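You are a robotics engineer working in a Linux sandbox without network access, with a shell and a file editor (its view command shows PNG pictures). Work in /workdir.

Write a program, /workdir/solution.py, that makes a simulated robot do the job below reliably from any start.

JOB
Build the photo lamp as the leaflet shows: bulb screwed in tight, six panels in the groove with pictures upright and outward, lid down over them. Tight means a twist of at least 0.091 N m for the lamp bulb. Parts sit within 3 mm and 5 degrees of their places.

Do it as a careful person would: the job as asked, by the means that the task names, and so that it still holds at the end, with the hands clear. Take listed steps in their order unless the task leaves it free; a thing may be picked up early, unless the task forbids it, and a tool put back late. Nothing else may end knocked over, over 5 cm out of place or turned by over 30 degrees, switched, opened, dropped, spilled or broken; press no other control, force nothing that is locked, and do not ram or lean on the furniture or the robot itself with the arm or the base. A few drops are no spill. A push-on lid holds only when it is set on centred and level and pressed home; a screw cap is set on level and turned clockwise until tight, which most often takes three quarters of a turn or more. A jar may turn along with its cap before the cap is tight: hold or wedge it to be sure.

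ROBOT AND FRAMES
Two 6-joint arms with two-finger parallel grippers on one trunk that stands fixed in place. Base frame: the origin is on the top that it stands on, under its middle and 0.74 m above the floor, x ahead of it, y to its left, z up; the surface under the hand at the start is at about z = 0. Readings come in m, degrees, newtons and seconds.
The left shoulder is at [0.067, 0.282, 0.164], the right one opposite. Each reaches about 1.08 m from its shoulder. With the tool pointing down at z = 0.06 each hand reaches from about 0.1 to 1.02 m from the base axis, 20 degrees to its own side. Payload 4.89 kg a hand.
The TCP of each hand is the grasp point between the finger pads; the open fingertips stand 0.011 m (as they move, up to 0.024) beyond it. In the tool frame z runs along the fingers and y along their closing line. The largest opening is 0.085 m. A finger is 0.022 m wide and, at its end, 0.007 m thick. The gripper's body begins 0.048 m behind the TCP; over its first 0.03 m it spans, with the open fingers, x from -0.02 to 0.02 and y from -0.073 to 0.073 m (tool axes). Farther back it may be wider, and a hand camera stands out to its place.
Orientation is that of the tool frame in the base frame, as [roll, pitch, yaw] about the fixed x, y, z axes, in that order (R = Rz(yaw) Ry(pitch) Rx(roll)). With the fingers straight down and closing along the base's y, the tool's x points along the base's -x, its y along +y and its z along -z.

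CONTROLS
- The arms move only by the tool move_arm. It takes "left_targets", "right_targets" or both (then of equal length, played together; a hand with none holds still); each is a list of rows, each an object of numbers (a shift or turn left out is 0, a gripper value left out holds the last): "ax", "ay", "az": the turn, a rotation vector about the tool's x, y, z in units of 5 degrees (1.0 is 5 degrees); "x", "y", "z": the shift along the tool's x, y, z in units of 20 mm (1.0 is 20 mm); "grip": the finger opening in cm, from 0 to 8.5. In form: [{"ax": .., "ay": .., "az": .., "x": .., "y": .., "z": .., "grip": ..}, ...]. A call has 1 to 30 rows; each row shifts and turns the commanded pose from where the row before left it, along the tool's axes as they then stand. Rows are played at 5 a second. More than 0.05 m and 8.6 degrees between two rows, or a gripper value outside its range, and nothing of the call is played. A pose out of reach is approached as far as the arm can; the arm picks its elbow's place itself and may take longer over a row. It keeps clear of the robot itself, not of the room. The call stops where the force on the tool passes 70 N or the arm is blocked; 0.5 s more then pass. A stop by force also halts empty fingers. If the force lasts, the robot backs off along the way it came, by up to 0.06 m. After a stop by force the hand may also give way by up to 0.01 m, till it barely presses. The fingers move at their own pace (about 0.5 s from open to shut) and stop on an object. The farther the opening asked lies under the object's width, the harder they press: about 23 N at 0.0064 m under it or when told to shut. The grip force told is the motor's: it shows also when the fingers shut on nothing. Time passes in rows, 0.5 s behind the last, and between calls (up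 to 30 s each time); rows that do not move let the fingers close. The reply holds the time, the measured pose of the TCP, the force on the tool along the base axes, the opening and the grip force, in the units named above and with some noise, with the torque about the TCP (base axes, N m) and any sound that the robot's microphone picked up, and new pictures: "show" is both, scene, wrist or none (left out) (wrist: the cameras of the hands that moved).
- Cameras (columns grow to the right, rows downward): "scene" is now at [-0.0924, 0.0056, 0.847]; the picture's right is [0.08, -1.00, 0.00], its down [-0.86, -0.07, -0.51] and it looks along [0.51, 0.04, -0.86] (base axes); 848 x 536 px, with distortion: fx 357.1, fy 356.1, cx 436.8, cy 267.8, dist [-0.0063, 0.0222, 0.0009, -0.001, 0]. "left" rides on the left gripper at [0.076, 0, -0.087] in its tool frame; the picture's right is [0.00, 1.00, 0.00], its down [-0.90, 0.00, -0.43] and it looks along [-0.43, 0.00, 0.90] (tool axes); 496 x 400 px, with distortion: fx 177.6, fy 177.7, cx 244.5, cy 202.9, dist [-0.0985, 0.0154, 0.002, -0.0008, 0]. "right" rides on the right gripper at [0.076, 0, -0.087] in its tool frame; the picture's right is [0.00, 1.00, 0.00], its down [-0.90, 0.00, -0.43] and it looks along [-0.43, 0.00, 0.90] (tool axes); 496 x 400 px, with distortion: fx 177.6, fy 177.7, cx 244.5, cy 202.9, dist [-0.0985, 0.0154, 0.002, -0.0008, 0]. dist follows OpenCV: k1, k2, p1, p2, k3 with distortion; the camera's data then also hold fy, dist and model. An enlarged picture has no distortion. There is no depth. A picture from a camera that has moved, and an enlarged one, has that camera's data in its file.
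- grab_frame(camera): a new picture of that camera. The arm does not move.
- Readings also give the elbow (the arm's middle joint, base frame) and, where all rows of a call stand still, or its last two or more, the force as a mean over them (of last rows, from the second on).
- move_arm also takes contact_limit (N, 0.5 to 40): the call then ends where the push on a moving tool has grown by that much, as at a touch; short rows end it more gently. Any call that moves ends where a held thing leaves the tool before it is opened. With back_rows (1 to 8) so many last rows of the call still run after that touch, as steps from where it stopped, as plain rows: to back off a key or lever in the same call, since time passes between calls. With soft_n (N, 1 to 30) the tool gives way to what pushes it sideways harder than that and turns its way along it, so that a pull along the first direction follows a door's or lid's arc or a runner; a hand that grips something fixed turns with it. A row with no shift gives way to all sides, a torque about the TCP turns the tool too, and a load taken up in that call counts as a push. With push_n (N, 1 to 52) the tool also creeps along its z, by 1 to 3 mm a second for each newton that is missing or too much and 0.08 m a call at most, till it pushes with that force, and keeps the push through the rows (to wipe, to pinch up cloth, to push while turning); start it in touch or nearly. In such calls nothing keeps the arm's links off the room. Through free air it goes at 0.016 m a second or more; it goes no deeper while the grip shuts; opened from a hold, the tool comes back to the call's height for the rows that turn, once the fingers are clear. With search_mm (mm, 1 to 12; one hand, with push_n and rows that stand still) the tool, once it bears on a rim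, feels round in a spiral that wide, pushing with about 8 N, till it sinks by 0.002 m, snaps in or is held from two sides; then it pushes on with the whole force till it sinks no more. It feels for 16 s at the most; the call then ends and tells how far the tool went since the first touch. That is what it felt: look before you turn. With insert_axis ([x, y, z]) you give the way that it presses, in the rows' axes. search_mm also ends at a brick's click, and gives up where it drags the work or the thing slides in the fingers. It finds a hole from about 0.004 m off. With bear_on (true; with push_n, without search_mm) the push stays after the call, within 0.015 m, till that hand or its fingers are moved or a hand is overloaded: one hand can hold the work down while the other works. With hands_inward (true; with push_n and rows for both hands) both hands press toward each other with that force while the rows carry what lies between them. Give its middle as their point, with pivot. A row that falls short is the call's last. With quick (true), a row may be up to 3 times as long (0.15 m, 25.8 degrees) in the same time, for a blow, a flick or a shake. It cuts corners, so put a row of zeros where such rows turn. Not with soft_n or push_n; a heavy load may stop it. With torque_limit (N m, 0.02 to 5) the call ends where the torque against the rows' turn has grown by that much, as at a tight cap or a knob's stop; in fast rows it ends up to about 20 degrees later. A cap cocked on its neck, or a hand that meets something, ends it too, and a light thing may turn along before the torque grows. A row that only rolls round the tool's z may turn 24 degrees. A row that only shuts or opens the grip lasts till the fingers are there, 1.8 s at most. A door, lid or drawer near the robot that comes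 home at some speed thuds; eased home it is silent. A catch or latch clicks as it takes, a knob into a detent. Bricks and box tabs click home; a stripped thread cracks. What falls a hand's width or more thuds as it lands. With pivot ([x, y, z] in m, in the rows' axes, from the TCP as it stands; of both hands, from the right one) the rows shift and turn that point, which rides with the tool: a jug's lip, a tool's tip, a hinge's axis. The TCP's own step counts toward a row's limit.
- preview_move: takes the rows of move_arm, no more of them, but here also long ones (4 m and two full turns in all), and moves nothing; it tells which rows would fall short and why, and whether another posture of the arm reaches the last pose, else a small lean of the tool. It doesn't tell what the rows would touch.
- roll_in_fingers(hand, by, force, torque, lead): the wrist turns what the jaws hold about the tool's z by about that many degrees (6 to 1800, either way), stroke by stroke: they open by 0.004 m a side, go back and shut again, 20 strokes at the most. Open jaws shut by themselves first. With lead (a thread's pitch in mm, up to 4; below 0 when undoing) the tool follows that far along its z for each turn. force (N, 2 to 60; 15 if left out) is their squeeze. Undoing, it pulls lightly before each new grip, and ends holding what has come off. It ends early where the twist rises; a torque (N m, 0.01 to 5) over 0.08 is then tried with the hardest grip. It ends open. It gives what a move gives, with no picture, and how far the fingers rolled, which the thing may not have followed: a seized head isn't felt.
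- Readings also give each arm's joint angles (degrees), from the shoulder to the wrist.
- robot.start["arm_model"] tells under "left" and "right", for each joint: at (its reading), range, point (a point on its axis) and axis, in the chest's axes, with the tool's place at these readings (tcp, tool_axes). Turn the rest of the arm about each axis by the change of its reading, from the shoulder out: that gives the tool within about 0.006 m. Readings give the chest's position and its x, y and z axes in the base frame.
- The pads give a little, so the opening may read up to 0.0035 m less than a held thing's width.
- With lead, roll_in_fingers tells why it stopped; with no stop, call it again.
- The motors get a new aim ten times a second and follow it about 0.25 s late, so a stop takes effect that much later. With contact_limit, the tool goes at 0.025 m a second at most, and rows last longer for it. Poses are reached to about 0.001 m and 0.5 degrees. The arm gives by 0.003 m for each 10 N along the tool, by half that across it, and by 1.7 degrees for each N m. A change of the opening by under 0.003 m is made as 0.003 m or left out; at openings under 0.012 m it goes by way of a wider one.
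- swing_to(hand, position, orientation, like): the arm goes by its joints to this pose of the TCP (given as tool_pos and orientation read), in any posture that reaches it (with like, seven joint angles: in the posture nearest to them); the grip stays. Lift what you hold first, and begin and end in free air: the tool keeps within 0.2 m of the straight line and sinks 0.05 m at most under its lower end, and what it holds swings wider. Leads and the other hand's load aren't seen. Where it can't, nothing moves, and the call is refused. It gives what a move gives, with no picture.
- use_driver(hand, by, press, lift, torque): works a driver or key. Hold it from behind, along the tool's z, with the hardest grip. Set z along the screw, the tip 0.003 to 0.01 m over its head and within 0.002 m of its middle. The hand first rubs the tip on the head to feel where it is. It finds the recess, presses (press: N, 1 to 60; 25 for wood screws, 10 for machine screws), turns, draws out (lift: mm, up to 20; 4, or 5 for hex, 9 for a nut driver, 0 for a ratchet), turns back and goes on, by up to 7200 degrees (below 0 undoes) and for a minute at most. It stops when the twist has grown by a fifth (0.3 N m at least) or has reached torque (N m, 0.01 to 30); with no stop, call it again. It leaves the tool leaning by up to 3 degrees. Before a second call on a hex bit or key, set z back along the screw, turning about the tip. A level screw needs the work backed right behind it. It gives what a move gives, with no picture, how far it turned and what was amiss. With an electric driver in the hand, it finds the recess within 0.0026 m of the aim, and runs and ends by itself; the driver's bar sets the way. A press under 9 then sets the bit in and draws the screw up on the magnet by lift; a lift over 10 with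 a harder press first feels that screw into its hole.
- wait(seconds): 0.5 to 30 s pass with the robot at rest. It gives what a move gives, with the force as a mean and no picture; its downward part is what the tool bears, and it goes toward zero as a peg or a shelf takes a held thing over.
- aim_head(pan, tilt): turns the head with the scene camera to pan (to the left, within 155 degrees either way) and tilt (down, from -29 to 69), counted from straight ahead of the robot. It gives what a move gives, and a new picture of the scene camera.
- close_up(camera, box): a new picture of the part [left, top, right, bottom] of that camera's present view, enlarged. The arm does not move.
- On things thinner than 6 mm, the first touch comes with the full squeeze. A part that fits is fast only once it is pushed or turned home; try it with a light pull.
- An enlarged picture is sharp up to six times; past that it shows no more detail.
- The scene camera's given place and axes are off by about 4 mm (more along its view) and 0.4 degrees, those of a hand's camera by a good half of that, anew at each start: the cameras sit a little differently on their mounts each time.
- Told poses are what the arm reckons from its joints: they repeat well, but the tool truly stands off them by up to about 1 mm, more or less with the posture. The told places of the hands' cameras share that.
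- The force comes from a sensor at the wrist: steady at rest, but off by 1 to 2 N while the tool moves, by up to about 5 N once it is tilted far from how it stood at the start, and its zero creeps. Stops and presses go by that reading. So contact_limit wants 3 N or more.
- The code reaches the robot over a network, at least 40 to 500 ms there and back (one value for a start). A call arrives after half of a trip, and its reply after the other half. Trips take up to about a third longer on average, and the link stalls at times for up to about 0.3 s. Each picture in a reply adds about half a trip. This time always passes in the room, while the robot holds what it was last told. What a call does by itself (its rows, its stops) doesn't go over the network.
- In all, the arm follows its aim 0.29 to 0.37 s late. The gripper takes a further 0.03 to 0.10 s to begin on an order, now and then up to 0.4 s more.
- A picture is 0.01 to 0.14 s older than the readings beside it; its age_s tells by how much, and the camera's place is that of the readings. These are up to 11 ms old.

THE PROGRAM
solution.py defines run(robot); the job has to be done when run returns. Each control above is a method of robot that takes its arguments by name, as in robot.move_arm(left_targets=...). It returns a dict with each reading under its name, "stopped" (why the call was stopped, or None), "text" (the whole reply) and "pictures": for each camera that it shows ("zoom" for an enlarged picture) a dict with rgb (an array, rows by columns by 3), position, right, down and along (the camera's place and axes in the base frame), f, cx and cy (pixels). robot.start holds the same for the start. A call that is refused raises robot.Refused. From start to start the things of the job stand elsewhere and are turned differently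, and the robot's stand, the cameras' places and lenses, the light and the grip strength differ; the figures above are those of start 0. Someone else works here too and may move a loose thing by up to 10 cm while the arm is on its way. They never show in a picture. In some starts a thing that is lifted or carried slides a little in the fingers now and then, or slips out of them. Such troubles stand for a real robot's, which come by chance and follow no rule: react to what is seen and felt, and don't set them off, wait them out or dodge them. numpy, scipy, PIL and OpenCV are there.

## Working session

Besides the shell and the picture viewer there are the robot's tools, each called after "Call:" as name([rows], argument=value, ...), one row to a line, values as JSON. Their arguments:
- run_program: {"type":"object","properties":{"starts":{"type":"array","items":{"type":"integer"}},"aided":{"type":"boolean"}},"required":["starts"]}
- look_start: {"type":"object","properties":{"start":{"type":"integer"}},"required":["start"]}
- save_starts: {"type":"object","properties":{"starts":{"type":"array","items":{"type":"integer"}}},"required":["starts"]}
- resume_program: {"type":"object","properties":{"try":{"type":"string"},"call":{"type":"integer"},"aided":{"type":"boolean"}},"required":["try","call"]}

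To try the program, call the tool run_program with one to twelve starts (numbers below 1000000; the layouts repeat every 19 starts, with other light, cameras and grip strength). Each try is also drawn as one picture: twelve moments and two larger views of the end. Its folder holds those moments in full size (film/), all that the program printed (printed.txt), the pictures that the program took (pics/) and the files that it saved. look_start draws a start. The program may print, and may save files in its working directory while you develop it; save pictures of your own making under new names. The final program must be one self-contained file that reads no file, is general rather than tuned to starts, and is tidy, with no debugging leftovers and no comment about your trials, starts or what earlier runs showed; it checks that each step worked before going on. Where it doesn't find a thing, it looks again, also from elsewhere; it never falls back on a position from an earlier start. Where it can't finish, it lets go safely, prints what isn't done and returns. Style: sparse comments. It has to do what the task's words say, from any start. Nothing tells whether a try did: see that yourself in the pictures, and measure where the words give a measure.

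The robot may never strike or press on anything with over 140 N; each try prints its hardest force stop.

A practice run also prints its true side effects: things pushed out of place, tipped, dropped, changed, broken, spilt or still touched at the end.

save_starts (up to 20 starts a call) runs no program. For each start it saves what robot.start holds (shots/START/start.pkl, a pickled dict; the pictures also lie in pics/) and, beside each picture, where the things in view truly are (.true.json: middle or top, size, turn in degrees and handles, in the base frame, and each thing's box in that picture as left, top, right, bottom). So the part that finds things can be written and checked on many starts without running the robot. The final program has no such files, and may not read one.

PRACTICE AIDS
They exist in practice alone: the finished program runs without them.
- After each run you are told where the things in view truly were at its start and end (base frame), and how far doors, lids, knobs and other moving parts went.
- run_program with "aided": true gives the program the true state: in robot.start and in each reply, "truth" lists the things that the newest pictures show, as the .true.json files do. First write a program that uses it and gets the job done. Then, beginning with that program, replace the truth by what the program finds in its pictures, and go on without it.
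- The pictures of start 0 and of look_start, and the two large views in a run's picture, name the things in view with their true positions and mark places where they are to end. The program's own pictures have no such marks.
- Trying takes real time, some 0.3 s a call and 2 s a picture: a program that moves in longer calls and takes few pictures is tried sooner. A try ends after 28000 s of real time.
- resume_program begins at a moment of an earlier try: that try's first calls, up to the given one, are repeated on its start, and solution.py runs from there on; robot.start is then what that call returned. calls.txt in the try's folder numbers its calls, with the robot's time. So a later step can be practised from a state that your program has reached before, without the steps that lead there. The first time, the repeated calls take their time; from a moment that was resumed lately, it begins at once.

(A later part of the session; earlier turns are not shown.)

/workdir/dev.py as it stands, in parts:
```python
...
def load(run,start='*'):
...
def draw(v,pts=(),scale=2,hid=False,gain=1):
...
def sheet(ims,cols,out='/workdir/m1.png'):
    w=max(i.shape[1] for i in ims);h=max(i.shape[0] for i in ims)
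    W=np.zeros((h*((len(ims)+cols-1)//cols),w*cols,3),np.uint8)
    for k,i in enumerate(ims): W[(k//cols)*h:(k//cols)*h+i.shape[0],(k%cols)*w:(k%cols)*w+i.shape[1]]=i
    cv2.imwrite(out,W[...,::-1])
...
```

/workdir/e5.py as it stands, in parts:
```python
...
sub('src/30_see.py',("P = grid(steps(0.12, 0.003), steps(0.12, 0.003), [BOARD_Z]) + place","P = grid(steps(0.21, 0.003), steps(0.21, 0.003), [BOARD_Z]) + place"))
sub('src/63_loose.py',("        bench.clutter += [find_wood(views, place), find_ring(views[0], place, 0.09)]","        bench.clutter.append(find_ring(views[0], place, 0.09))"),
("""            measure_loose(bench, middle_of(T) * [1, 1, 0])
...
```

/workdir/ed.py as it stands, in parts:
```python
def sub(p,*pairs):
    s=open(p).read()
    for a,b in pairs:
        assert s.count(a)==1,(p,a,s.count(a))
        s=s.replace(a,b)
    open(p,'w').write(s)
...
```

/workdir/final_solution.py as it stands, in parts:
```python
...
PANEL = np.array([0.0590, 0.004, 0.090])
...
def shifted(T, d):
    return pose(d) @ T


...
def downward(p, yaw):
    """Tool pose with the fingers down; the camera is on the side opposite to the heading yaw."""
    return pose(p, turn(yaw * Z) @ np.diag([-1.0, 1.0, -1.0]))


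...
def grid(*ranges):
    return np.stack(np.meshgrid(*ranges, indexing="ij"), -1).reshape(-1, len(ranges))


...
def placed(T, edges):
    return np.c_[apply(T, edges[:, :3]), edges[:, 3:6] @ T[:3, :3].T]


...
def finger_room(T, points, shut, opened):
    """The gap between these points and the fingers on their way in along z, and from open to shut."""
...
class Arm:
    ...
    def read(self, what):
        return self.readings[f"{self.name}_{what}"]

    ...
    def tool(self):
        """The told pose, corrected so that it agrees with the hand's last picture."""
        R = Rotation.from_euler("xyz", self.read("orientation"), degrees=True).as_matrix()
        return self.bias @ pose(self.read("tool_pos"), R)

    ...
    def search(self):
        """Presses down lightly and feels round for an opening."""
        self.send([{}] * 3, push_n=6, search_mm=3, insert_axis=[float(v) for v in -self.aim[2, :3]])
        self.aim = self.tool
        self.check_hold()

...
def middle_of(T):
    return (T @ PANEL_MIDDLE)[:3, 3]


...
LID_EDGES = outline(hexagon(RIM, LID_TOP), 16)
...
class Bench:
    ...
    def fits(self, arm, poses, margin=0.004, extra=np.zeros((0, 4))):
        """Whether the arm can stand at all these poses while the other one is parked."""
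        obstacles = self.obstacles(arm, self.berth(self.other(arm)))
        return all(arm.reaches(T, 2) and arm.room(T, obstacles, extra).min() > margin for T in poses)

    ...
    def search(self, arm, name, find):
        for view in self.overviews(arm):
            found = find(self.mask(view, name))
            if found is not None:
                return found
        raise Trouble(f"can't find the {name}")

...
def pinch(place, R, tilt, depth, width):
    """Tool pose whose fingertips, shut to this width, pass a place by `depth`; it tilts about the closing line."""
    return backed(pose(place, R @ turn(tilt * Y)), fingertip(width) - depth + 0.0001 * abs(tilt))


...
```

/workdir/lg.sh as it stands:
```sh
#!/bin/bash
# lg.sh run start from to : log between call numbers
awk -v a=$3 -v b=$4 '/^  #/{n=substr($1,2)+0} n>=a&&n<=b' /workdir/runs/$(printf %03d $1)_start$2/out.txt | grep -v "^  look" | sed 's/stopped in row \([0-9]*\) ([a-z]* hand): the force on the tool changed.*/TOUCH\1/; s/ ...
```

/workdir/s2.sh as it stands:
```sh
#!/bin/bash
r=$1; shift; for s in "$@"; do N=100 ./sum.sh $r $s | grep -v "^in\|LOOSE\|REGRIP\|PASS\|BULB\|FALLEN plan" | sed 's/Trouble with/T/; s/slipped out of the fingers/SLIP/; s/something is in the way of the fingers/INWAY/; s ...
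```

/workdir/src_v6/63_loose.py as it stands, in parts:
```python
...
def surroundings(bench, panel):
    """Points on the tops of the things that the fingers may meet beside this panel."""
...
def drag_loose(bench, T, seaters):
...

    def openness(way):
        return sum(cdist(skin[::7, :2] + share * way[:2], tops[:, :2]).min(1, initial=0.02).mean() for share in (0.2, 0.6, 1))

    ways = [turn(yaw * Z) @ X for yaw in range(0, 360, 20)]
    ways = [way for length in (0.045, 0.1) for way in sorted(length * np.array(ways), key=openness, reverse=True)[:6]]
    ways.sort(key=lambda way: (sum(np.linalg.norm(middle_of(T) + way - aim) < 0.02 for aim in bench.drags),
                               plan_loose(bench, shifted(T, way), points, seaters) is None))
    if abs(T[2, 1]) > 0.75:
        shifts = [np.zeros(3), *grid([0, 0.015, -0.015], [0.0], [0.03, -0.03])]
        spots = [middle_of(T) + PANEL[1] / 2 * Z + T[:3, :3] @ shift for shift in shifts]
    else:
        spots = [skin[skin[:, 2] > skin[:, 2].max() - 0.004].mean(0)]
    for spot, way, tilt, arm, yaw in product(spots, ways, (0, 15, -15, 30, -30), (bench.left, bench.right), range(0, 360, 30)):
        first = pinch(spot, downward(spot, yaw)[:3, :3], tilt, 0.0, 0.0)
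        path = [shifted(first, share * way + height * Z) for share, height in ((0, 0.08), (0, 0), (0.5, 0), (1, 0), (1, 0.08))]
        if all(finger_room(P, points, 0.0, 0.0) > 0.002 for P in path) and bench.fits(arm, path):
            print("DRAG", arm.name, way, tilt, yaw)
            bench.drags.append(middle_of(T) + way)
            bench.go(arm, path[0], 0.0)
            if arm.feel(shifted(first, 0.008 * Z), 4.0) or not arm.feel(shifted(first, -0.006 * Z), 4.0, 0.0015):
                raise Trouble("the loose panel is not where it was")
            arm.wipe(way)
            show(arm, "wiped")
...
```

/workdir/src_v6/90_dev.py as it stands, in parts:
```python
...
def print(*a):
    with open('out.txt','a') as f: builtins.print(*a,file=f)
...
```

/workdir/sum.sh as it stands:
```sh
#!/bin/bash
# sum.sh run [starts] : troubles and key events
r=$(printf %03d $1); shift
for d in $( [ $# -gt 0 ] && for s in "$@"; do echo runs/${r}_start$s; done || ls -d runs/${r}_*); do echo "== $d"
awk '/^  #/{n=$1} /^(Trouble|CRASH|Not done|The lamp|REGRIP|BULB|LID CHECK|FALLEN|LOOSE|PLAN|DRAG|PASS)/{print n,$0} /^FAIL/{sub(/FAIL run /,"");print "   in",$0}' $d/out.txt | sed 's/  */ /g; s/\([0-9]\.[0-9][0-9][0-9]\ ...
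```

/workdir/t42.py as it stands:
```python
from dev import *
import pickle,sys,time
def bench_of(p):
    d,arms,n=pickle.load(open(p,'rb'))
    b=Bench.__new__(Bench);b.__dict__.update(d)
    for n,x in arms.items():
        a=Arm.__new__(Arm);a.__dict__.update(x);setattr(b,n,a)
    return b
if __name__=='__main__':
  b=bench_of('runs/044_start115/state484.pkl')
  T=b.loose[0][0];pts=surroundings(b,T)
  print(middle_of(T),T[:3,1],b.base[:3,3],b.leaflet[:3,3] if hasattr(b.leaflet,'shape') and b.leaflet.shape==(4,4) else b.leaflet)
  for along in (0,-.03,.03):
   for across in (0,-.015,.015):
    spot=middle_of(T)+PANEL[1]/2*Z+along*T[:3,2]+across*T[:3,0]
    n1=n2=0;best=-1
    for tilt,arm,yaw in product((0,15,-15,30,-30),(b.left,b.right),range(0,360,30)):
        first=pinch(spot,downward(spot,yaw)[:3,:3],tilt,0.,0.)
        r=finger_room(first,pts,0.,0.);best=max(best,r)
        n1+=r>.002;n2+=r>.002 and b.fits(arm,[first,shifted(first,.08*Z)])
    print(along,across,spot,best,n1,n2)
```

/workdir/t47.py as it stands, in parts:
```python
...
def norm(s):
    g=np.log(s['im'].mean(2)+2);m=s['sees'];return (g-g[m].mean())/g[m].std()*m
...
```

```bash
cd /workdir; ./s2.sh 50 143 150 | awk '!(seen[substr($0,6)]++>1)'; grep -h "^FAIL" runs/050_start143/out.txt runs/050_start150/out.txt | uniq -c | cut -c1-140
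```

```text
== runs/050_start143
#247 FALLEN ('panel', 5) [0.277 0.030 0.194]
#251 T panel 6 of 6: the panel SLIP
#273 T panel 6 of 6: can't get at the loose panel
#296 T panel 6 of 6: can't get at the loose panel
#507 Not done: panel 6 of 6, and all that follows it in the leaflet.
== runs/050_start150
#245 FALLEN ('panel', 5) [ 0.338 -0.017 0.187]
#249 T panel 6 of 6: the panel SLIP
#272 PLAN left 0.004 False 0.001
#405 FALLEN ('lid', 0) [ 0.290 -0.034 0.176]
#409 T the lid: the lid SLIP
#480 T the lid: INWAY at the lid
#523 T the lid: the lid has moved
#555 T the lid: the lid has moved
#579 T the lid: INWAY at the lid
#663 T the lid: the fingers missed the lid
#728 Not done: the lid, and all that follows it in the leaflet.
      1 FAIL run fit_a_panel seat_panel hover_over_groove go travel play follow follow check_hold
     11 FAIL run fit_a_panel fetch_loose
      1 FAIL run fit_a_panel seat_panel lower_to settle move play follow follow check_hold
      1 FAIL run fit_the_lid seat_lid go travel play follow follow check_hold
      7 FAIL run fit_the_lid pick_lid
      1 FAIL run fit_the_lid pick_lid close_on
      3 FAIL run fit_the_lid pick_lid
```

```bash
cd /workdir && ./lg.sh 50 150 409 530 110 | grep -v "^ #[0-9]* g\|^under\|^base\|^nudg\|^LEANS" | head -34; python - <<'P'
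import sys;sys.path.insert(0,'/workdir')
from dev import *
ims=[]
vs=load(50,143)
for v in vs[-5:-2]: ims.append(cv2.resize(np.clip(v.rgb*1.3,0,255).astype(np.uint8),(400,320)))
vs=load(50,150)
k=max(i for i,v in enumerate(vs) if v.held is not None)
L=[v for v in vs[k+1:] if v.state['lid'] is not None and np.linalg.norm(v.tool[:2,3]-v.state['lid'][:2,3])<.06]
for v in [vs[k+3]]+L[:4]:
    pts=[] if v.state['lid'] is None else [(placed(v.state['lid'],LID_EDGES),(255,0,0))]
    ims.append(cv2.resize(draw(v,pts,gain=1.6),(400,320)))
sheet(ims,4)
P
```

```text
Trouble with the lid: the lid slipped out of the fingers
FAIL run fit_the_lid seat_lid go travel play follow follow check_hold
CHECKPOINT 416 the lid
lid vote 0.102 0.2680 [0.2757 -0.0559 0.]
lid vote 0.009 0.8113 [0.286 -0.214 0.]
lid [0.2991 -0.2168 0.0013] [-0.0687 0.1913 0.9791]
lid [0.3004 -0.2109 0.0034] [-0.059 0.1442 0.9878]
Trouble with the lid: something is in the way of the fingers at the lid
FAIL run fit_the_lid pick_lid
CHECKPOINT 486 the lid
lid vote 0.102 0.2840 [0.2897 -0.0619 0.]
lid vote 0.009 0.8173 [0.286 -0.218 0.]
lid [0.2978 -0.2201 0.0121] [0.0225 -0.127 0.9917]
lid [0.2894 -0.2227 0.0092] [-0.0205 -0.0612 0.9979]
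Trouble with the lid: the lid has moved
FAIL run fit_the_lid pick_lid
CHECKPOINT 530 the lid
```

View /workdir/m1.png

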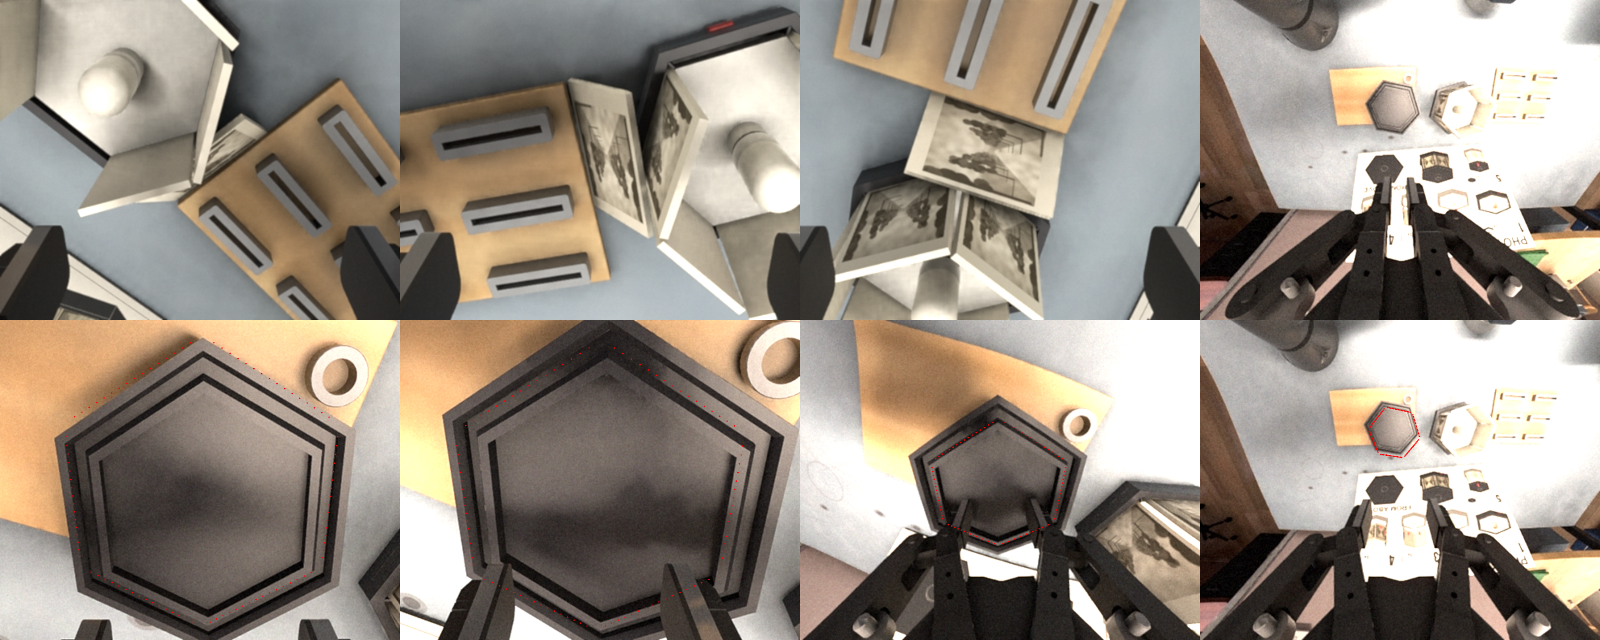

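```bash
cd /workdir; python - <<'P'
import glob,re,os
from collections import Counter
C=Counter();n=0;seen=set()
for d in sorted(glob.glob('runs/0*_start*')):
    run=int(d[5:8]);s=int(d.split('start')[1])
    if run<27 or run in(33,34,36,37,38,42,46,48,49) or s in seen: continue
    f=d+'/out.txt' if os.path.exists(d+'/out.txt') else d+'/printed.txt'
    L=open(f).read().split('\n');seen.add(s);n+=1;forced=False;any_=False
    for l in L:
        if l.startswith("FALLEN ("): forced=True
        if l.startswith('CHECKPOINT'): forced=False
        m=re.search(r'the (\w+) slipped out',l)
        if m and l.startswith('Trouble'):
            if not forced: C[m[1]]+=1;any_=True
            forced=False
    C['starts with a slip']+=any_
print(n,C)
P
```

```text
126 Counter({'panel': 32, 'starts with a slip': 23, 'lid': 3})
```

```bash
cd /workdir && python - <<'P'
from ed import sub
sub('src/63_loose.py',
("""    if abs(T[2, 1]) > 0.75:
        shifts = [np.zeros(3), *grid([0, 0.015, -0.015], [0.0], [0.03, -0.03])]
        spots = [middle_of(T) + PANEL[1] / 2 * Z + T[:3, :3] @ shift for shift in shifts]
    else:
        spots = [skin[skin[:, 2] > skin[:, 2].max() - 0.004].mean(0)]
    for spot, way, tilt, arm, yaw in product(spots, ways, (0, 15, -15, 30, -30), (bench.left, bench.right), range(0, 360, 30)):
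        first = pinch(spot, downward(spot, yaw)[:3, :3], tilt, 0.0, 0.0)
""","""    for touches, way, arm in product(drag_touches(T), ways, (bench.left, bench.right)):
      for first in touches:
"""))
P
ls runs/050_start143/*.pkl | tr '\n' ' '; cp src_v6/63_loose.py src/63_loose.py; cat > t53.py <<'P'
from t42 import *
b=bench_of(sorted(glob.glob('runs/050_start143/state2[789]*.pkl'))[0])
T=b.loose[0][0];pts=surroundings(b,T)
print(middle_of(T),T[:3,1],T[:3,2],b.base[:3,3])
for along in (0,-.03,.03):
   for across in (0,-.015,.015):
    spot=middle_of(T)+PANEL[1]/2*Z+along*T[:3,2]+across*T[:3,0]
    out=[]
    for tilt,arm,yaw in product((0,15,-15,30,-30),(b.left,b.right),range(0,360,30)):
        first=pinch(spot,downward(spot,yaw)[:3,:3],tilt,0.,0.)
        if finger_room(first,pts,0.,0.)>.002 and b.fits(arm,[first,shifted(first,.08*Z)]): out.append(round(abs(first[:3,2]@T[:3,1]),2))
    print(along,across,spot,len(out),max(out,default=0))
P
python t53.py
```

```text
runs/050_start143/state0.pkl runs/050_start143/state127.pkl runs/050_start143/state147.pkl runs/050_start143/state167.pkl runs/050_start143/state188.pkl runs/050_start143/state219.pkl runs/050_start143/state239.pkl runs/050_start143/state256.pkl runs/050_start143/state279.pkl runs/050_start143/state303.pkl runs/050_start143/state31.pkl runs/050_start143/state325.pkl runs/050_start143/state348.pkl runs/050_start143/state371.pkl runs/050_start143/state393.pkl runs/050_start143/state416.pkl runs/050_start143/state439.pkl runs/050_start143/state461.pkl runs/050_start143/state484.pkl runs/050_start143/views.pkl [ 0.2658 -0.0045  0.0252] [0.0682 0.8051 0.5891] [-0.9961  0.0885 -0.0058] [ 0.2551 -0.0861  0.    ]
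0 0 [ 0.2658 -0.0045  0.0272] 23 0.91
0 -0.015 [0.2667 0.0043 0.0151] 31 0.91
0 0.015 [ 0.265  -0.0133  0.0393] 3 0.88
-0.03 0 [ 0.2957 -0.0072  0.0274] 32 0.91
-0.03 -0.015 [0.2966 0.0016 0.0153] 32 0.91
-0.03 0.015 [ 0.2949 -0.016   0.0395] 23 0.91
0.03 0 [ 0.236  -0.0019  0.027 ] 24 0.91
0.03 -0.015 [0.2368 0.0069 0.0149] 24 0.91
0.03 0.015 [ 0.2351 -0.0107  0.0391] 21 0.91
```

```bash
cd /workdir && cat final.py && wc -l src/*.py && cat src/63_loose.py
```

```text
import glob,re
out=[]
for f in sorted(glob.glob('/workdir/src/[1-8]*.py')):
    for l in open(f):
        s=l.strip()
        debug=('print(' in s or s.startswith('show(arm')) and not f.endswith('80_run.py')
        if not debug: out.append(l)
text=''.join(out).rstrip()+'\n'
open('/workdir/final_solution.py','w').write(text)
compile(text,'f','exec')
   331 src/10_core.py
   301 src/20_arm.py
   520 src/30_see.py
   268 src/40_bench.py
   227 src/50_bulb.py
   154 src/60_panels.py
   278 src/63_loose.py
    56 src/66_leans.py
   159 src/70_lid.py
    54 src/80_run.py
    42 src/90_dev.py
  2390 total
# ---------------------------------------------------------------- panels that have come loose

def side_grasp(face, along, tilt, flip):
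    """Tool pose across a panel's width, coming from one of its faces, with the fingers' deepest part at `along`."""
    R = np.c_[-flip * face * Z, flip * X, -face * Y]
    return pinch(along * Z + 0.008 * np.sign(tilt) * R[:, 0], R, tilt, SIDE_DEPTH, PANEL[0])


SIDE_DEPTH = 0.008
SIDE_GRASPS = [side_grasp(face, along, tilt, flip) for tilt in (0, 15, -15, 30, -30, 45, -45)
               for along in (0.045, 0.032, 0.058, 0.018, 0.072, 0.008, 0.082) for face in (1, -1) for flip in (face, -face)]
CORNER_GRASPS = [shifted(G, [x, 0, z]) for x, z in product((0, 0.02, -0.02, 0.029, -0.029), (0.01, 0.024))
                 for G in PANEL_GRASPS]
END_FOR_END = pose(PANEL[2] * Z, turn(180 * Y))
FOOT_GRASPS = [END_FOR_END @ G for G in PANEL_GRASPS]


def span(G):
    """How wide a panel is between the fingers of this grasp."""
    return PANEL[np.abs(G[:2, 1]).argmax()]


def look_round(bench, place, offset, spread):
    """Pictures of a place on the bench from up to three sides."""
    arms = (bench.left, bench.right)
    arm = next((arm for arm in arms if bench.fits(arm, [downward(place + 0.3 * Z, 0)])), arms[int(place[1] < 0)])
    views = []
    for swing in (0, 120, 120):
        with suppress(Blocked):
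            bench.go(arm, bench.stand(arm, place, offset, swing), 0.085)
            views.append(bench.look(arm, place + corners([-spread, -spread, 0], [spread, spread, 0.07])))
            views[-1].hidden.append(leaflet_points(bench.leaflet))
    return views


def measure_loose(bench, place):
    """Measures a loose panel from nearby; it may have dropped into a groove or a holder."""
    views = look_round(bench, place, [0.04, 0, -0.19], 0.064)
    if len(views) < 2:
        return
    cover, T = search_panel(views, place, 0.024)
    results = [(*fit_panel(views, T), 0.55)] if cover > 0.1 else []
    results += [(*fit_panel(views, T, reaches=(8, 4, 2)), 0.45) for T in bench.vacancies()
                if gap(T, pose(place))[0] < 0.06 and panel_shows(views, T) > 0.7]
    for T, fit, _ in results: print("LOOSE", cover, middle_of(T), T[:3, 1], T[:3, 2], fit.share, fit.count)
    results = [(T, fit) for T, fit, least in results if fit.share > least and fit.count > 35]
    if results:
        T = max(results, key=lambda result: result[1].share)[0]
        righting = read_panel(views, T)
        bench.loose.append((rested(T), False) if righting is None else (rested(T) @ righting, True))
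        bench.clutter.append(find_ring(views[0], place, 0.09))


def locate_loose(bench):
    """Looks for the panels that are in no holder and no groove: where things went wrong, then all over the bench."""
    places = [middle_of(T) for T, _ in bench.loose] + [bench.mishap, bench.board[:3, 3], bench.base[:3, 3]]
    places += sorted(grid([0.2, 0.42], steps(0.5, 0.25), [0.0]), key=lambda place: np.linalg.norm(place - bench.mishap))
    bench.loose, bench.clutter = [], []
    for place in np.array(places) * [1, 1, 0]:
        views = look_round(bench, place, [0, 0, -0.3], 0.2)
        for _ in range(3 if len(views) > 1 else 0):
            cover, T = search_panel(views, place, 0.17)
            print("search", place, len(views), cover, middle_of(T))
            if cover < 0.08:
                break
            for view in views:
                view.hidden.append(panel_hull(T, 0.004))
            bench.clutter.append(find_wood(views, middle_of(T) * [1, 1, 0]))
            measure_loose(bench, middle_of(T) * [1, 1, 0])
            if len(bench.panels()) == 6:
                return


def surroundings(bench, panel):
    """Points on the tops of the things that the fingers may meet beside this panel."""
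    def disc(z):
        return np.vstack([outline(hexagon(r, z), 30)[:, :3] for r in np.arange(RIM, 0.01, -0.003)])

    board = [grid(steps(0.075, 0.003), steps(0.098, 0.003), [BOARD_Z])]
    board += [grid(steps(0.009, 0.003), steps(0.036, 0.003), [HOLDER_Z]) + h for h in HOLDERS]
    base = [disc(PLATE_Z)] + [circle(BULB_R, z, 20)[:, :3] for z in np.arange(PLATE_Z, BULB_HOME + BULB_LENGTH, 0.004)]
    parts = [apply(bench.board, np.vstack(board)), apply(bench.base, np.vstack(base)), leaflet_points(bench.leaflet, 0.008),
             grid(steps(0.2, 0.004), steps(0.2, 0.004), [0.0]) + middle_of(panel) * [1, 1, 0]]
    parts += bench.clutter + [skin_of(T) for T in bench.panels() if not np.allclose(T, panel)]
    if bench.lid is not None:
        parts.append(apply(bench.lid, np.vstack([disc(LID_TOP), circle(KNOB_R, KNOB_TOP, 20)[:, :3]])))
    points = np.vstack(parts)
    return points[np.linalg.norm(points - middle_of(panel), axis=1) < 0.21]


def seating_grasps(bench, arm, face):
    return [G for G in PANEL_GRASPS if clears(bench, arm, groove(bench.base, face) @ G, 0.006)]


def loose_grasps(T):
    """Tool poses with their spans. Side grasps also come as for the panel rolled level about its lower long edge."""
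    grasps = [(T @ G, span(G)) for G in PANEL_GRASPS + SIDE_GRASPS + FOOT_GRASPS]
    grasps += [(end @ G, PANEL[1]) for G in CORNER_GRASPS for end in (T, T @ END_FOR_END)]
    roll, edge = wrap(heading(T[2, 1::-1] * [1, -1]), 180), pose(-np.sign(T[2, 0]) * PANEL[0] / 2 * X)
    if 3 < abs(roll) < 30:
        grasps += [(T @ edge @ flat(0, 0, roll) @ inv(edge) @ G, PANEL[0]) for G in SIDE_GRASPS]
    return [(grasp, width) for grasp, width in grasps if grasp[2, 2] < -0.7]


def plan_loose(bench, T, points, seaters, margin=0.0015):
    """An arm, a grasp and its span, or None. A hand that takes the panel by its sides passes it to one of the seaters."""
    points = points[np.linalg.norm(points - middle_of(T), axis=1) < 0.15]
    for short, (grasp, width) in product((0, SIDE_DEPTH), loose_grasps(T)):
        by_sides = width == PANEL[0]
        if finger_room(backed(grasp, short * by_sides), points, width, width + SPARE) > margin:
            for arm in map(bench.other, seaters) if by_sides else seaters:
                if bench.fits(arm, [grasp, backed(grasp, 0.06), shifted(grasp, 0.06 * Z), shifted(grasp, 0.135 * Z)]):
                    return arm, grasp, width
    return None


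def pick_loose(bench, T, arm, grasp, width):
    """The fingers go down till they touch what the panel lies on. They lengthen as they shut, so they narrow above it."""
    bench.go(arm, shifted(backed(grasp, 0.06), 0.03 * Z), width + SPARE)
    arm.settle(backed(grasp, 0.06))
    arm.refused.append(grasp)
    if arm.feel(backed(grasp, 0.015), 4.0):
        raise Trouble("something is in the way of the fingers at the panel")
    if arm.feel(backed(grasp, -0.002), 4.0, 0.0015) and width == PANEL[0]:
        arm.move(backed(arm.aim, 0.003))
        arm.grip(width + 0.004)
        arm.feel(backed(arm.aim, -0.003), 4.0, 0.001)
    print("loose grasp", (inv(grasp) @ arm.tool)[:3, 3] * 1000, arm.read("wrist_force"))
    arm.close_on("panel", T, width)
    arm.refused.pop()
    centre_in_fingers(arm)
    bench.loose = [item for item in bench.loose if item[0] is not T]
    bench.waiting = [k for k in bench.waiting if not np.allclose(holder(bench.board, k), T)]
    out = shifted(arm.aim, 0.025 * Z)
    arm.play(route(arm.aim, out, step=0.004) + route(out, shifted(out, 0.11 * Z), step=0.015))


def drag_loose(bench, T, seaters):
    """Sets the shut fingers on a panel that can't be gripped and draws it towards open space; tells whether it could."""
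    points, skin = surroundings(bench, T), skin_of(T)
    tops = points[points[:, 2] > 0.003]

    def openness(way):
        return sum(cdist(skin[::7, :2] + share * way[:2], tops[:, :2]).min(1, initial=0.02).mean() for share in (0.2, 0.6, 1))

    ways = [turn(yaw * Z) @ X for yaw in range(0, 360, 20)]
    ways = [way for length in (0.045, 0.1) for way in sorted(length * np.array(ways), key=openness, reverse=True)[:6]]
    ways.sort(key=lambda way: (sum(np.linalg.norm(middle_of(T) + way - aim) < 0.02 for aim in bench.drags),
                               plan_loose(bench, shifted(T, way), points, seaters) is None))
    if abs(T[2, 1]) > 0.75:
        shifts = [np.zeros(3), *grid([0, 0.015, -0.015], [0.0], [0.03, -0.03])]
        spots = [middle_of(T) + PANEL[1] / 2 * Z + T[:3, :3] @ shift for shift in shifts]
    else:
        spots = [skin[skin[:, 2] > skin[:, 2].max() - 0.004].mean(0)]
    for spot, way, tilt, arm, yaw in product(spots, ways, (0, 15, -15, 30, -30), (bench.left, bench.right), range(0, 360, 30)):
        first = pinch(spot, downward(spot, yaw)[:3, :3], tilt, 0.0, 0.0)
        path = [shifted(first, share * way + height * Z) for share, height in ((0, 0.08), (0, 0), (0.5, 0), (1, 0), (1, 0.08))]
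        if all(finger_room(P, points, 0.0, 0.0) > 0.002 for P in path) and bench.fits(arm, path):
            print("DRAG", arm.name, way, tilt, yaw)
            bench.drags.append(middle_of(T) + way)
            bench.go(arm, path[0], 0.0)
            if arm.feel(shifted(first, 0.008 * Z), 4.0) or not arm.feel(shifted(first, -0.006 * Z), 4.0, 0.0015):
                raise Trouble("the loose panel is not where it was")
            arm.wipe(way)
            show(arm, "wiped")
            arm.move(shifted(arm.aim, 0.08 * Z))
            return True
    return False


def fetch_loose(bench, face):
    """Picks up a loose panel, or one that it leans on. One that is hemmed in waits its turn, unless it is on the base;
    then it is drawn free or, failing that, gripped with no room to spare."""
    def take(panels, margin):
        for T, known in panels:
            plan = plan_loose(bench, T, surroundings(bench, T), seaters, margin)
            if plan:
                print("PLAN", plan[0].name, plan[2], (inv(T) @ plan[1])[:3, 3], plan[1][:3, 2], known, margin)
                bench.picture_known = known
                pick_loose(bench, T, *plan)
                return True
        return False

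    seaters = [arm for arm in (bench.left, bench.right) if seating_grasps(bench, arm, face)]
    for may_drag in (True, True, True, False):
        locate_loose(bench)
        last = all(hindered(bench, k) for k in bench.waiting)
        leaned_on = [(holder(bench.board, k), True) for k in bench.waiting if last]
        if take(bench.loose + leaned_on, 0.0015):
            return
        urgent = [(T, known) for T, known in bench.loose
                  if last or cdist(skin_of(T), [bench.base[:3, 3] + (PLATE_Z + 0.01) * Z]).min() < RIM]
        if not (may_drag and any(drag_loose(bench, T, seaters) for T, _ in urgent)):
            break
    if not take(urgent + leaned_on, -0.001) and not bench.waiting:
        raise Trouble("can't get at the loose panel" if bench.loose else "can't find the missing panel")


def centre_in_fingers(arm):
    """Closing fingers centre a panel, and turn it flat if they close on its faces."""
    if arm.thickness == PANEL[1]:
        arm.held = pose(R=align(arm.held[:3, 1], np.sign(arm.held[1, 1]) * Y)) @ arm.held
    arm.held = shifted(arm.held, -middle_of(arm.held)[1] * Y)


def see_held_panel(bench, arm):
    """Measures the panel, which may have slid or swung round in the fingers; gives the pictures if it showed clearly."""
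    by_faces = arm.thickness == PANEL[1]
    box = corners([-0.05, -0.004, -0.01], [0.05, 0.004, 0.1])
    space = np.vstack([apply(T, box) for T in arm.slides(0.05 if by_faces else 0.01)])
    own, side = views = [bench.look(watcher, space, past=("load", "panels", "bulb")) for watcher in (arm, bench.other(arm))]
    side.hidden = own.own if by_faces else []
    shifts = grid(steps(0.03, 0.002), [0.0], np.arange(-0.01, 0.06, 0.002)) @ arm.tool[:3, :3].T
    matches = []
    for T in (arm.tool @ pose(R=turn(swing * Y)) @ arm.held for swing in steps(30, 3)):
        score, _, shift = side.best_shift([placed(T, panel_outline(T, side.eye))], shifts, brightness, 2.5, signed=False)
        matches.append((score, shifted(T, shift)))
    guesses = [T for _, T in sorted(matches, key=lambda match: match[0])[-4:]]
    guesses += [arm.tool @ shifted(arm.held, shift) for shift in grid(steps(0.006, 0.003), [0.0], steps(0.009, 0.003))]
    slack = (0.003, 0.0001, 0.003, 0.2, 4, 0.2) if by_faces else (0.0002, 0.003, 0.003, 4, 0.5, 3)
    return views if arm.accept(fit_panel(views, T, slack, (12, 6, 3, 2)) for T in guesses) else []


def show_held_panel(bench, arm):
    """Shows the faces to the other camera till it is clear how the panel is held and, unless a finger hides it, the picture."""
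    shows = [backed(side_grasp(face, 0.045, tilt, flip), 0.03) for tilt in (40, 15) for flip in (1, -1) for face in (1, -1)]
    for G in sorted(shows, key=lambda G: (arm.held @ G)[2, 2] > 0.1):
        with suppress(Blocked):
            bench.meet(arm, [G])
            views = see_held_panel(bench, arm)
            righting = read_panel(views, arm.thing)
            if righting is not None:
                arm.held, bench.picture_known = arm.held @ righting, True
            if views and (bench.picture_known or arm.thickness == PANEL[1]):
                return


def pass_panel(bench, giver, face):
    """From its sides the other hand takes the panel by the top, or else by the foot; from an end by the sides."""
    taker = bench.other(giver)
    grasps = seating_grasps(bench, taker, face) + FOOT_GRASPS[:2] if giver.thickness == PANEL[0] else SIDE_GRASPS[:20]
    G = bench.meet(giver, [G for G in grasps if giver.room_for(G, span(G)) > 0.001])
    print("PASS", taker.name, G[:3, 3], G[:3, 2])
    see_held_panel(bench, giver)
    taker.take_from(giver, G, span(G))
    centre_in_fingers(taker)
    return taker


def take_by_top(bench, face):
    """Passes the held panel between the hands till one holds it as it needs to for this groove; else lays it down."""
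    arm = bench.carrier()
    with suppress(Blocked):
        for passes in range(6):
            if not (passes and bench.picture_known):
                show_held_panel(bench, arm)
            G = inv(arm.held)
            by_top = bench.picture_known and arm.thickness == PANEL[1] and G[2, 2] < 0 and abs(G[0, 3]) < 0.008
            if by_top and clears(bench, arm, groove(bench.base, face) @ G, 0.002):
                return arm
            arm = pass_panel(bench, arm, face)
    bench.set_down(arm)
    raise Trouble("can't get hold of the panel by its top")


def fit_a_panel(bench):
    """The three sides opposite the switch come first."""
    face = next(face for face in (bench.switch + np.array([3, 2, 4, 1, 5, 0])) % 6 if face not in bench.filled)
    if bench.carrier() is None and len(bench.filled) + len(bench.waiting) < 6:
        fetch_loose(bench, face)
    if bench.carrier():
        return seat_panel(bench, take_by_top(bench, face), face, False)
    arm, k, G = plan_panel(bench, face)
    print("PANEL", face, arm.name, k, turn_of(G[:3, :3]))
    bench.picture_known = True
    seat_panel(bench, arm, face, pick_panel(bench, arm, k, G))
```

```bash
cd /workdir && cat t53.py; cat build.sh; cat src/90_dev.py; cat src/80_run.py; cat ed.py; ls runs/050_start143 | head -20; diff -r src src_v6 && echo same
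```

```text
from t42 import *
b=bench_of(sorted(glob.glob('runs/050_start143/state2[789]*.pkl'))[0])
T=b.loose[0][0];pts=surroundings(b,T)
print(middle_of(T),T[:3,1],T[:3,2],b.base[:3,3])
for along in (0,-.03,.03):
   for across in (0,-.015,.015):
    spot=middle_of(T)+PANEL[1]/2*Z+along*T[:3,2]+across*T[:3,0]
    out=[]
    for tilt,arm,yaw in product((0,15,-15,30,-30),(b.left,b.right),range(0,360,30)):
        first=pinch(spot,downward(spot,yaw)[:3,:3],tilt,0.,0.)
        if finger_room(first,pts,0.,0.)>.002 and b.fits(arm,[first,shifted(first,.08*Z)]): out.append(round(abs(first[:3,2]@T[:3,1]),2))
    print(along,across,spot,len(out),max(out,default=0))
#!/bin/bash
# build.sh exp.py [state.pkl]
cd /workdir; cat src/[1-8]*.py src/90_dev.py > solution.py
if [ -n "$2" ]; then python - "$2" >> solution.py <<'P'
import sys,pickle,base64,zlib
d,arms,n=pickle.load(open(sys.argv[1],'rb'))
for a in arms.values(): a['lens']['rgb']=a['lens']['rgb']*0
print('BLOB=',base64.b64encode(zlib.compress(pickle.dumps((d,arms,n)))))
P
fi
cat $1 >> solution.py; python -m py_compile solution.py

import pickle, builtins, os, traceback
LOG=[];CALLS=[0];NOW={}
def print(*a):
    with open('out.txt','a') as f: builtins.print(*a,file=f)
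np.set_printoptions(precision=4,suppress=True,linewidth=200,legacy='1.25')
def show(arm,tag=''):
    L=arm.readings;h=arm.name
    extra=[l[:150] for l in L['text'].split('\n') if l and not l.startswith(('left_','right_','time','chest','head pan','stops so','truth','left joints allow','right joints allow','stopped'))]
    print('  #%d'%CALLS[0],tag,h[0],'t',L['time'],L[h+'_tool_pos'],'err',np.round((arm.tool-arm.aim)[:3,3]*1000,1),np.round(turn_of(arm.tool[:3,:3]@arm.aim[:3,:3].T),1),'F',L[h+'_wrist_force'],'T',L[h+'_ft_torque'][2],'w',L[h+'_grip_width'],L[h+'_gripper_force'],(L['stopped'] or '')[:150],extra or '')
_follow,_look,_grip=Arm.follow,Bench.look,Arm.grip
def follow(self,*a,**k):
    try: return _follow(self,*a,**k)
    finally: show(self,'go')
def grip(self,*a,**k):
    r=_grip(self,*a,**k);show(self,'grip');return r
def look(self,arm,*a,**k):
    v=_look(self,arm,*a,**k)
    d=dict(v.__dict__);d['rgb']=v.rgb.astype(np.uint8);d['hand']=arm.name;d['mount']=arm.mount.copy();d['width']=arm.width;d['held']=arm.held if arm.load else None;d['tool']=arm.tool
    d['state']={k:(list(x) if isinstance(x,list) else x) for k,x in self.__dict__.items() if k not in('left','right')}
    print('  look',len(LOG),arm.name);LOG.append(1)
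    with open('views.pkl','ab') as f: pickle.dump(d,f)
    return v
Arm.follow,Bench.look,Arm.grip=follow,look,grip
class Counted:
    def __init__(s,r): s.r=r;s.start=r.start;s.Refused=r.Refused
    def __getattr__(s,n):
        f=getattr(s.r,n)
        def g(*a,**k):
            CALLS[0]+=1;return f(*a,**k)
        return g
def checkpoint(bench,tag=''):
    d={k:v for k,v in bench.__dict__.items() if k not in('left','right')}
    arms={a.name:{k:v for k,v in a.__dict__.items() if k not in('robot','readings')} for a in (bench.left,bench.right)}
    pickle.dump((d,arms,CALLS[0]),open(f'state{CALLS[0]}.pkl','wb'));print('CHECKPOINT',CALLS[0],tag)
def restore(robot,blob):
    import base64,zlib
    d,arms,n=pickle.loads(zlib.decompress(base64.b64decode(blob)));CALLS[0]=n
    b=Bench.__new__(Bench);b.__dict__.update(d);readings=dict(robot.start)
    for n,x in arms.items():
        a=Arm.__new__(Arm);a.__dict__.update(x);a.robot=robot;a.readings=readings;setattr(b,n,a)
    return b
# ---------------------------------------------------------------- the job

def get_ready(bench):
    bench.survey()
    for arm in (bench.right, bench.left):
        bench.calibrate(arm)


def next_step(bench):
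    """The first step of the leaflet that is still open, and what it is about."""
    if not bench.left.calibrated:
        return get_ready, "finding the parts"
    if not bench.tight:
        return fit_the_bulb, "the bulb"
    if len(bench.filled) < 6:
        return fit_a_panel, f"panel {len(bench.filled) + 1} of 6"
    return fit_the_lid, "the lid"


def draw_back(bench):
    """Takes low hands up and away from whatever went wrong."""
    for arm in (bench.left, bench.right):
        with suppress(Trouble):
            arm.rebase()
            if arm.load is None and arm.width < 0.035:
                arm.grip(arm.width + 0.013)
            if arm.aim[2, 3] < (0.17 if arm.load else 0.19):
                arm.move(shifted(arm.aim, 0.06 * Z) if arm.load else backed(arm.aim, 0.06), step=0.012)
            elif arm.load is None and arm.aim[2, 2] > -0.9:
                arm.move(backed(arm.aim, 0.06), step=0.012)


def run(robot):
    bench = Bench(robot)
    setbacks = Counter()
    while not bench.closed:
        step, name = next_step(bench)
        try:
            step(bench)
        except (Trouble, robot.Refused) as trouble:
            print(f"Trouble with {name}: {trouble}")
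            bench.mishap = min(bench.left.aim[:3, 3], bench.right.aim[:3, 3], key=lambda place: place[2])
            draw_back(bench)
            setbacks[name] += 1
            if setbacks[name] == 12:
                print(f"Not done: {name}, and all that follows it in the leaflet.")
                break
    for arm in sorted((bench.left, bench.right), key=lambda arm: arm.aim[2, 3]):
        with suppress(Trouble):
            if arm.load:
                bench.set_down(arm)
            bench.park(arm)
    if bench.closed:
        print("The lamp is built.")
def sub(p,*pairs):
    s=open(p).read()
    for a,b in pairs:
        assert s.count(a)==1,(p,a,s.count(a))
        s=s.replace(a,b)
    open(p,'w').write(s)
def between(p,a,b,new):
    s=open(p).read();i=s.index(a);j=s.index(b,i) if b else len(s)
    open(p,'w').write(s[:i]+new+s[j:])
calls.txt
film
film.png
out.txt
pics
printed.txt
solution.py
state0.pkl
state127.pkl
state147.pkl
state167.pkl
state188.pkl
state219.pkl
state239.pkl
state256.pkl
state279.pkl
state303.pkl
state31.pkl
state325.pkl
state348.pkl
same
```

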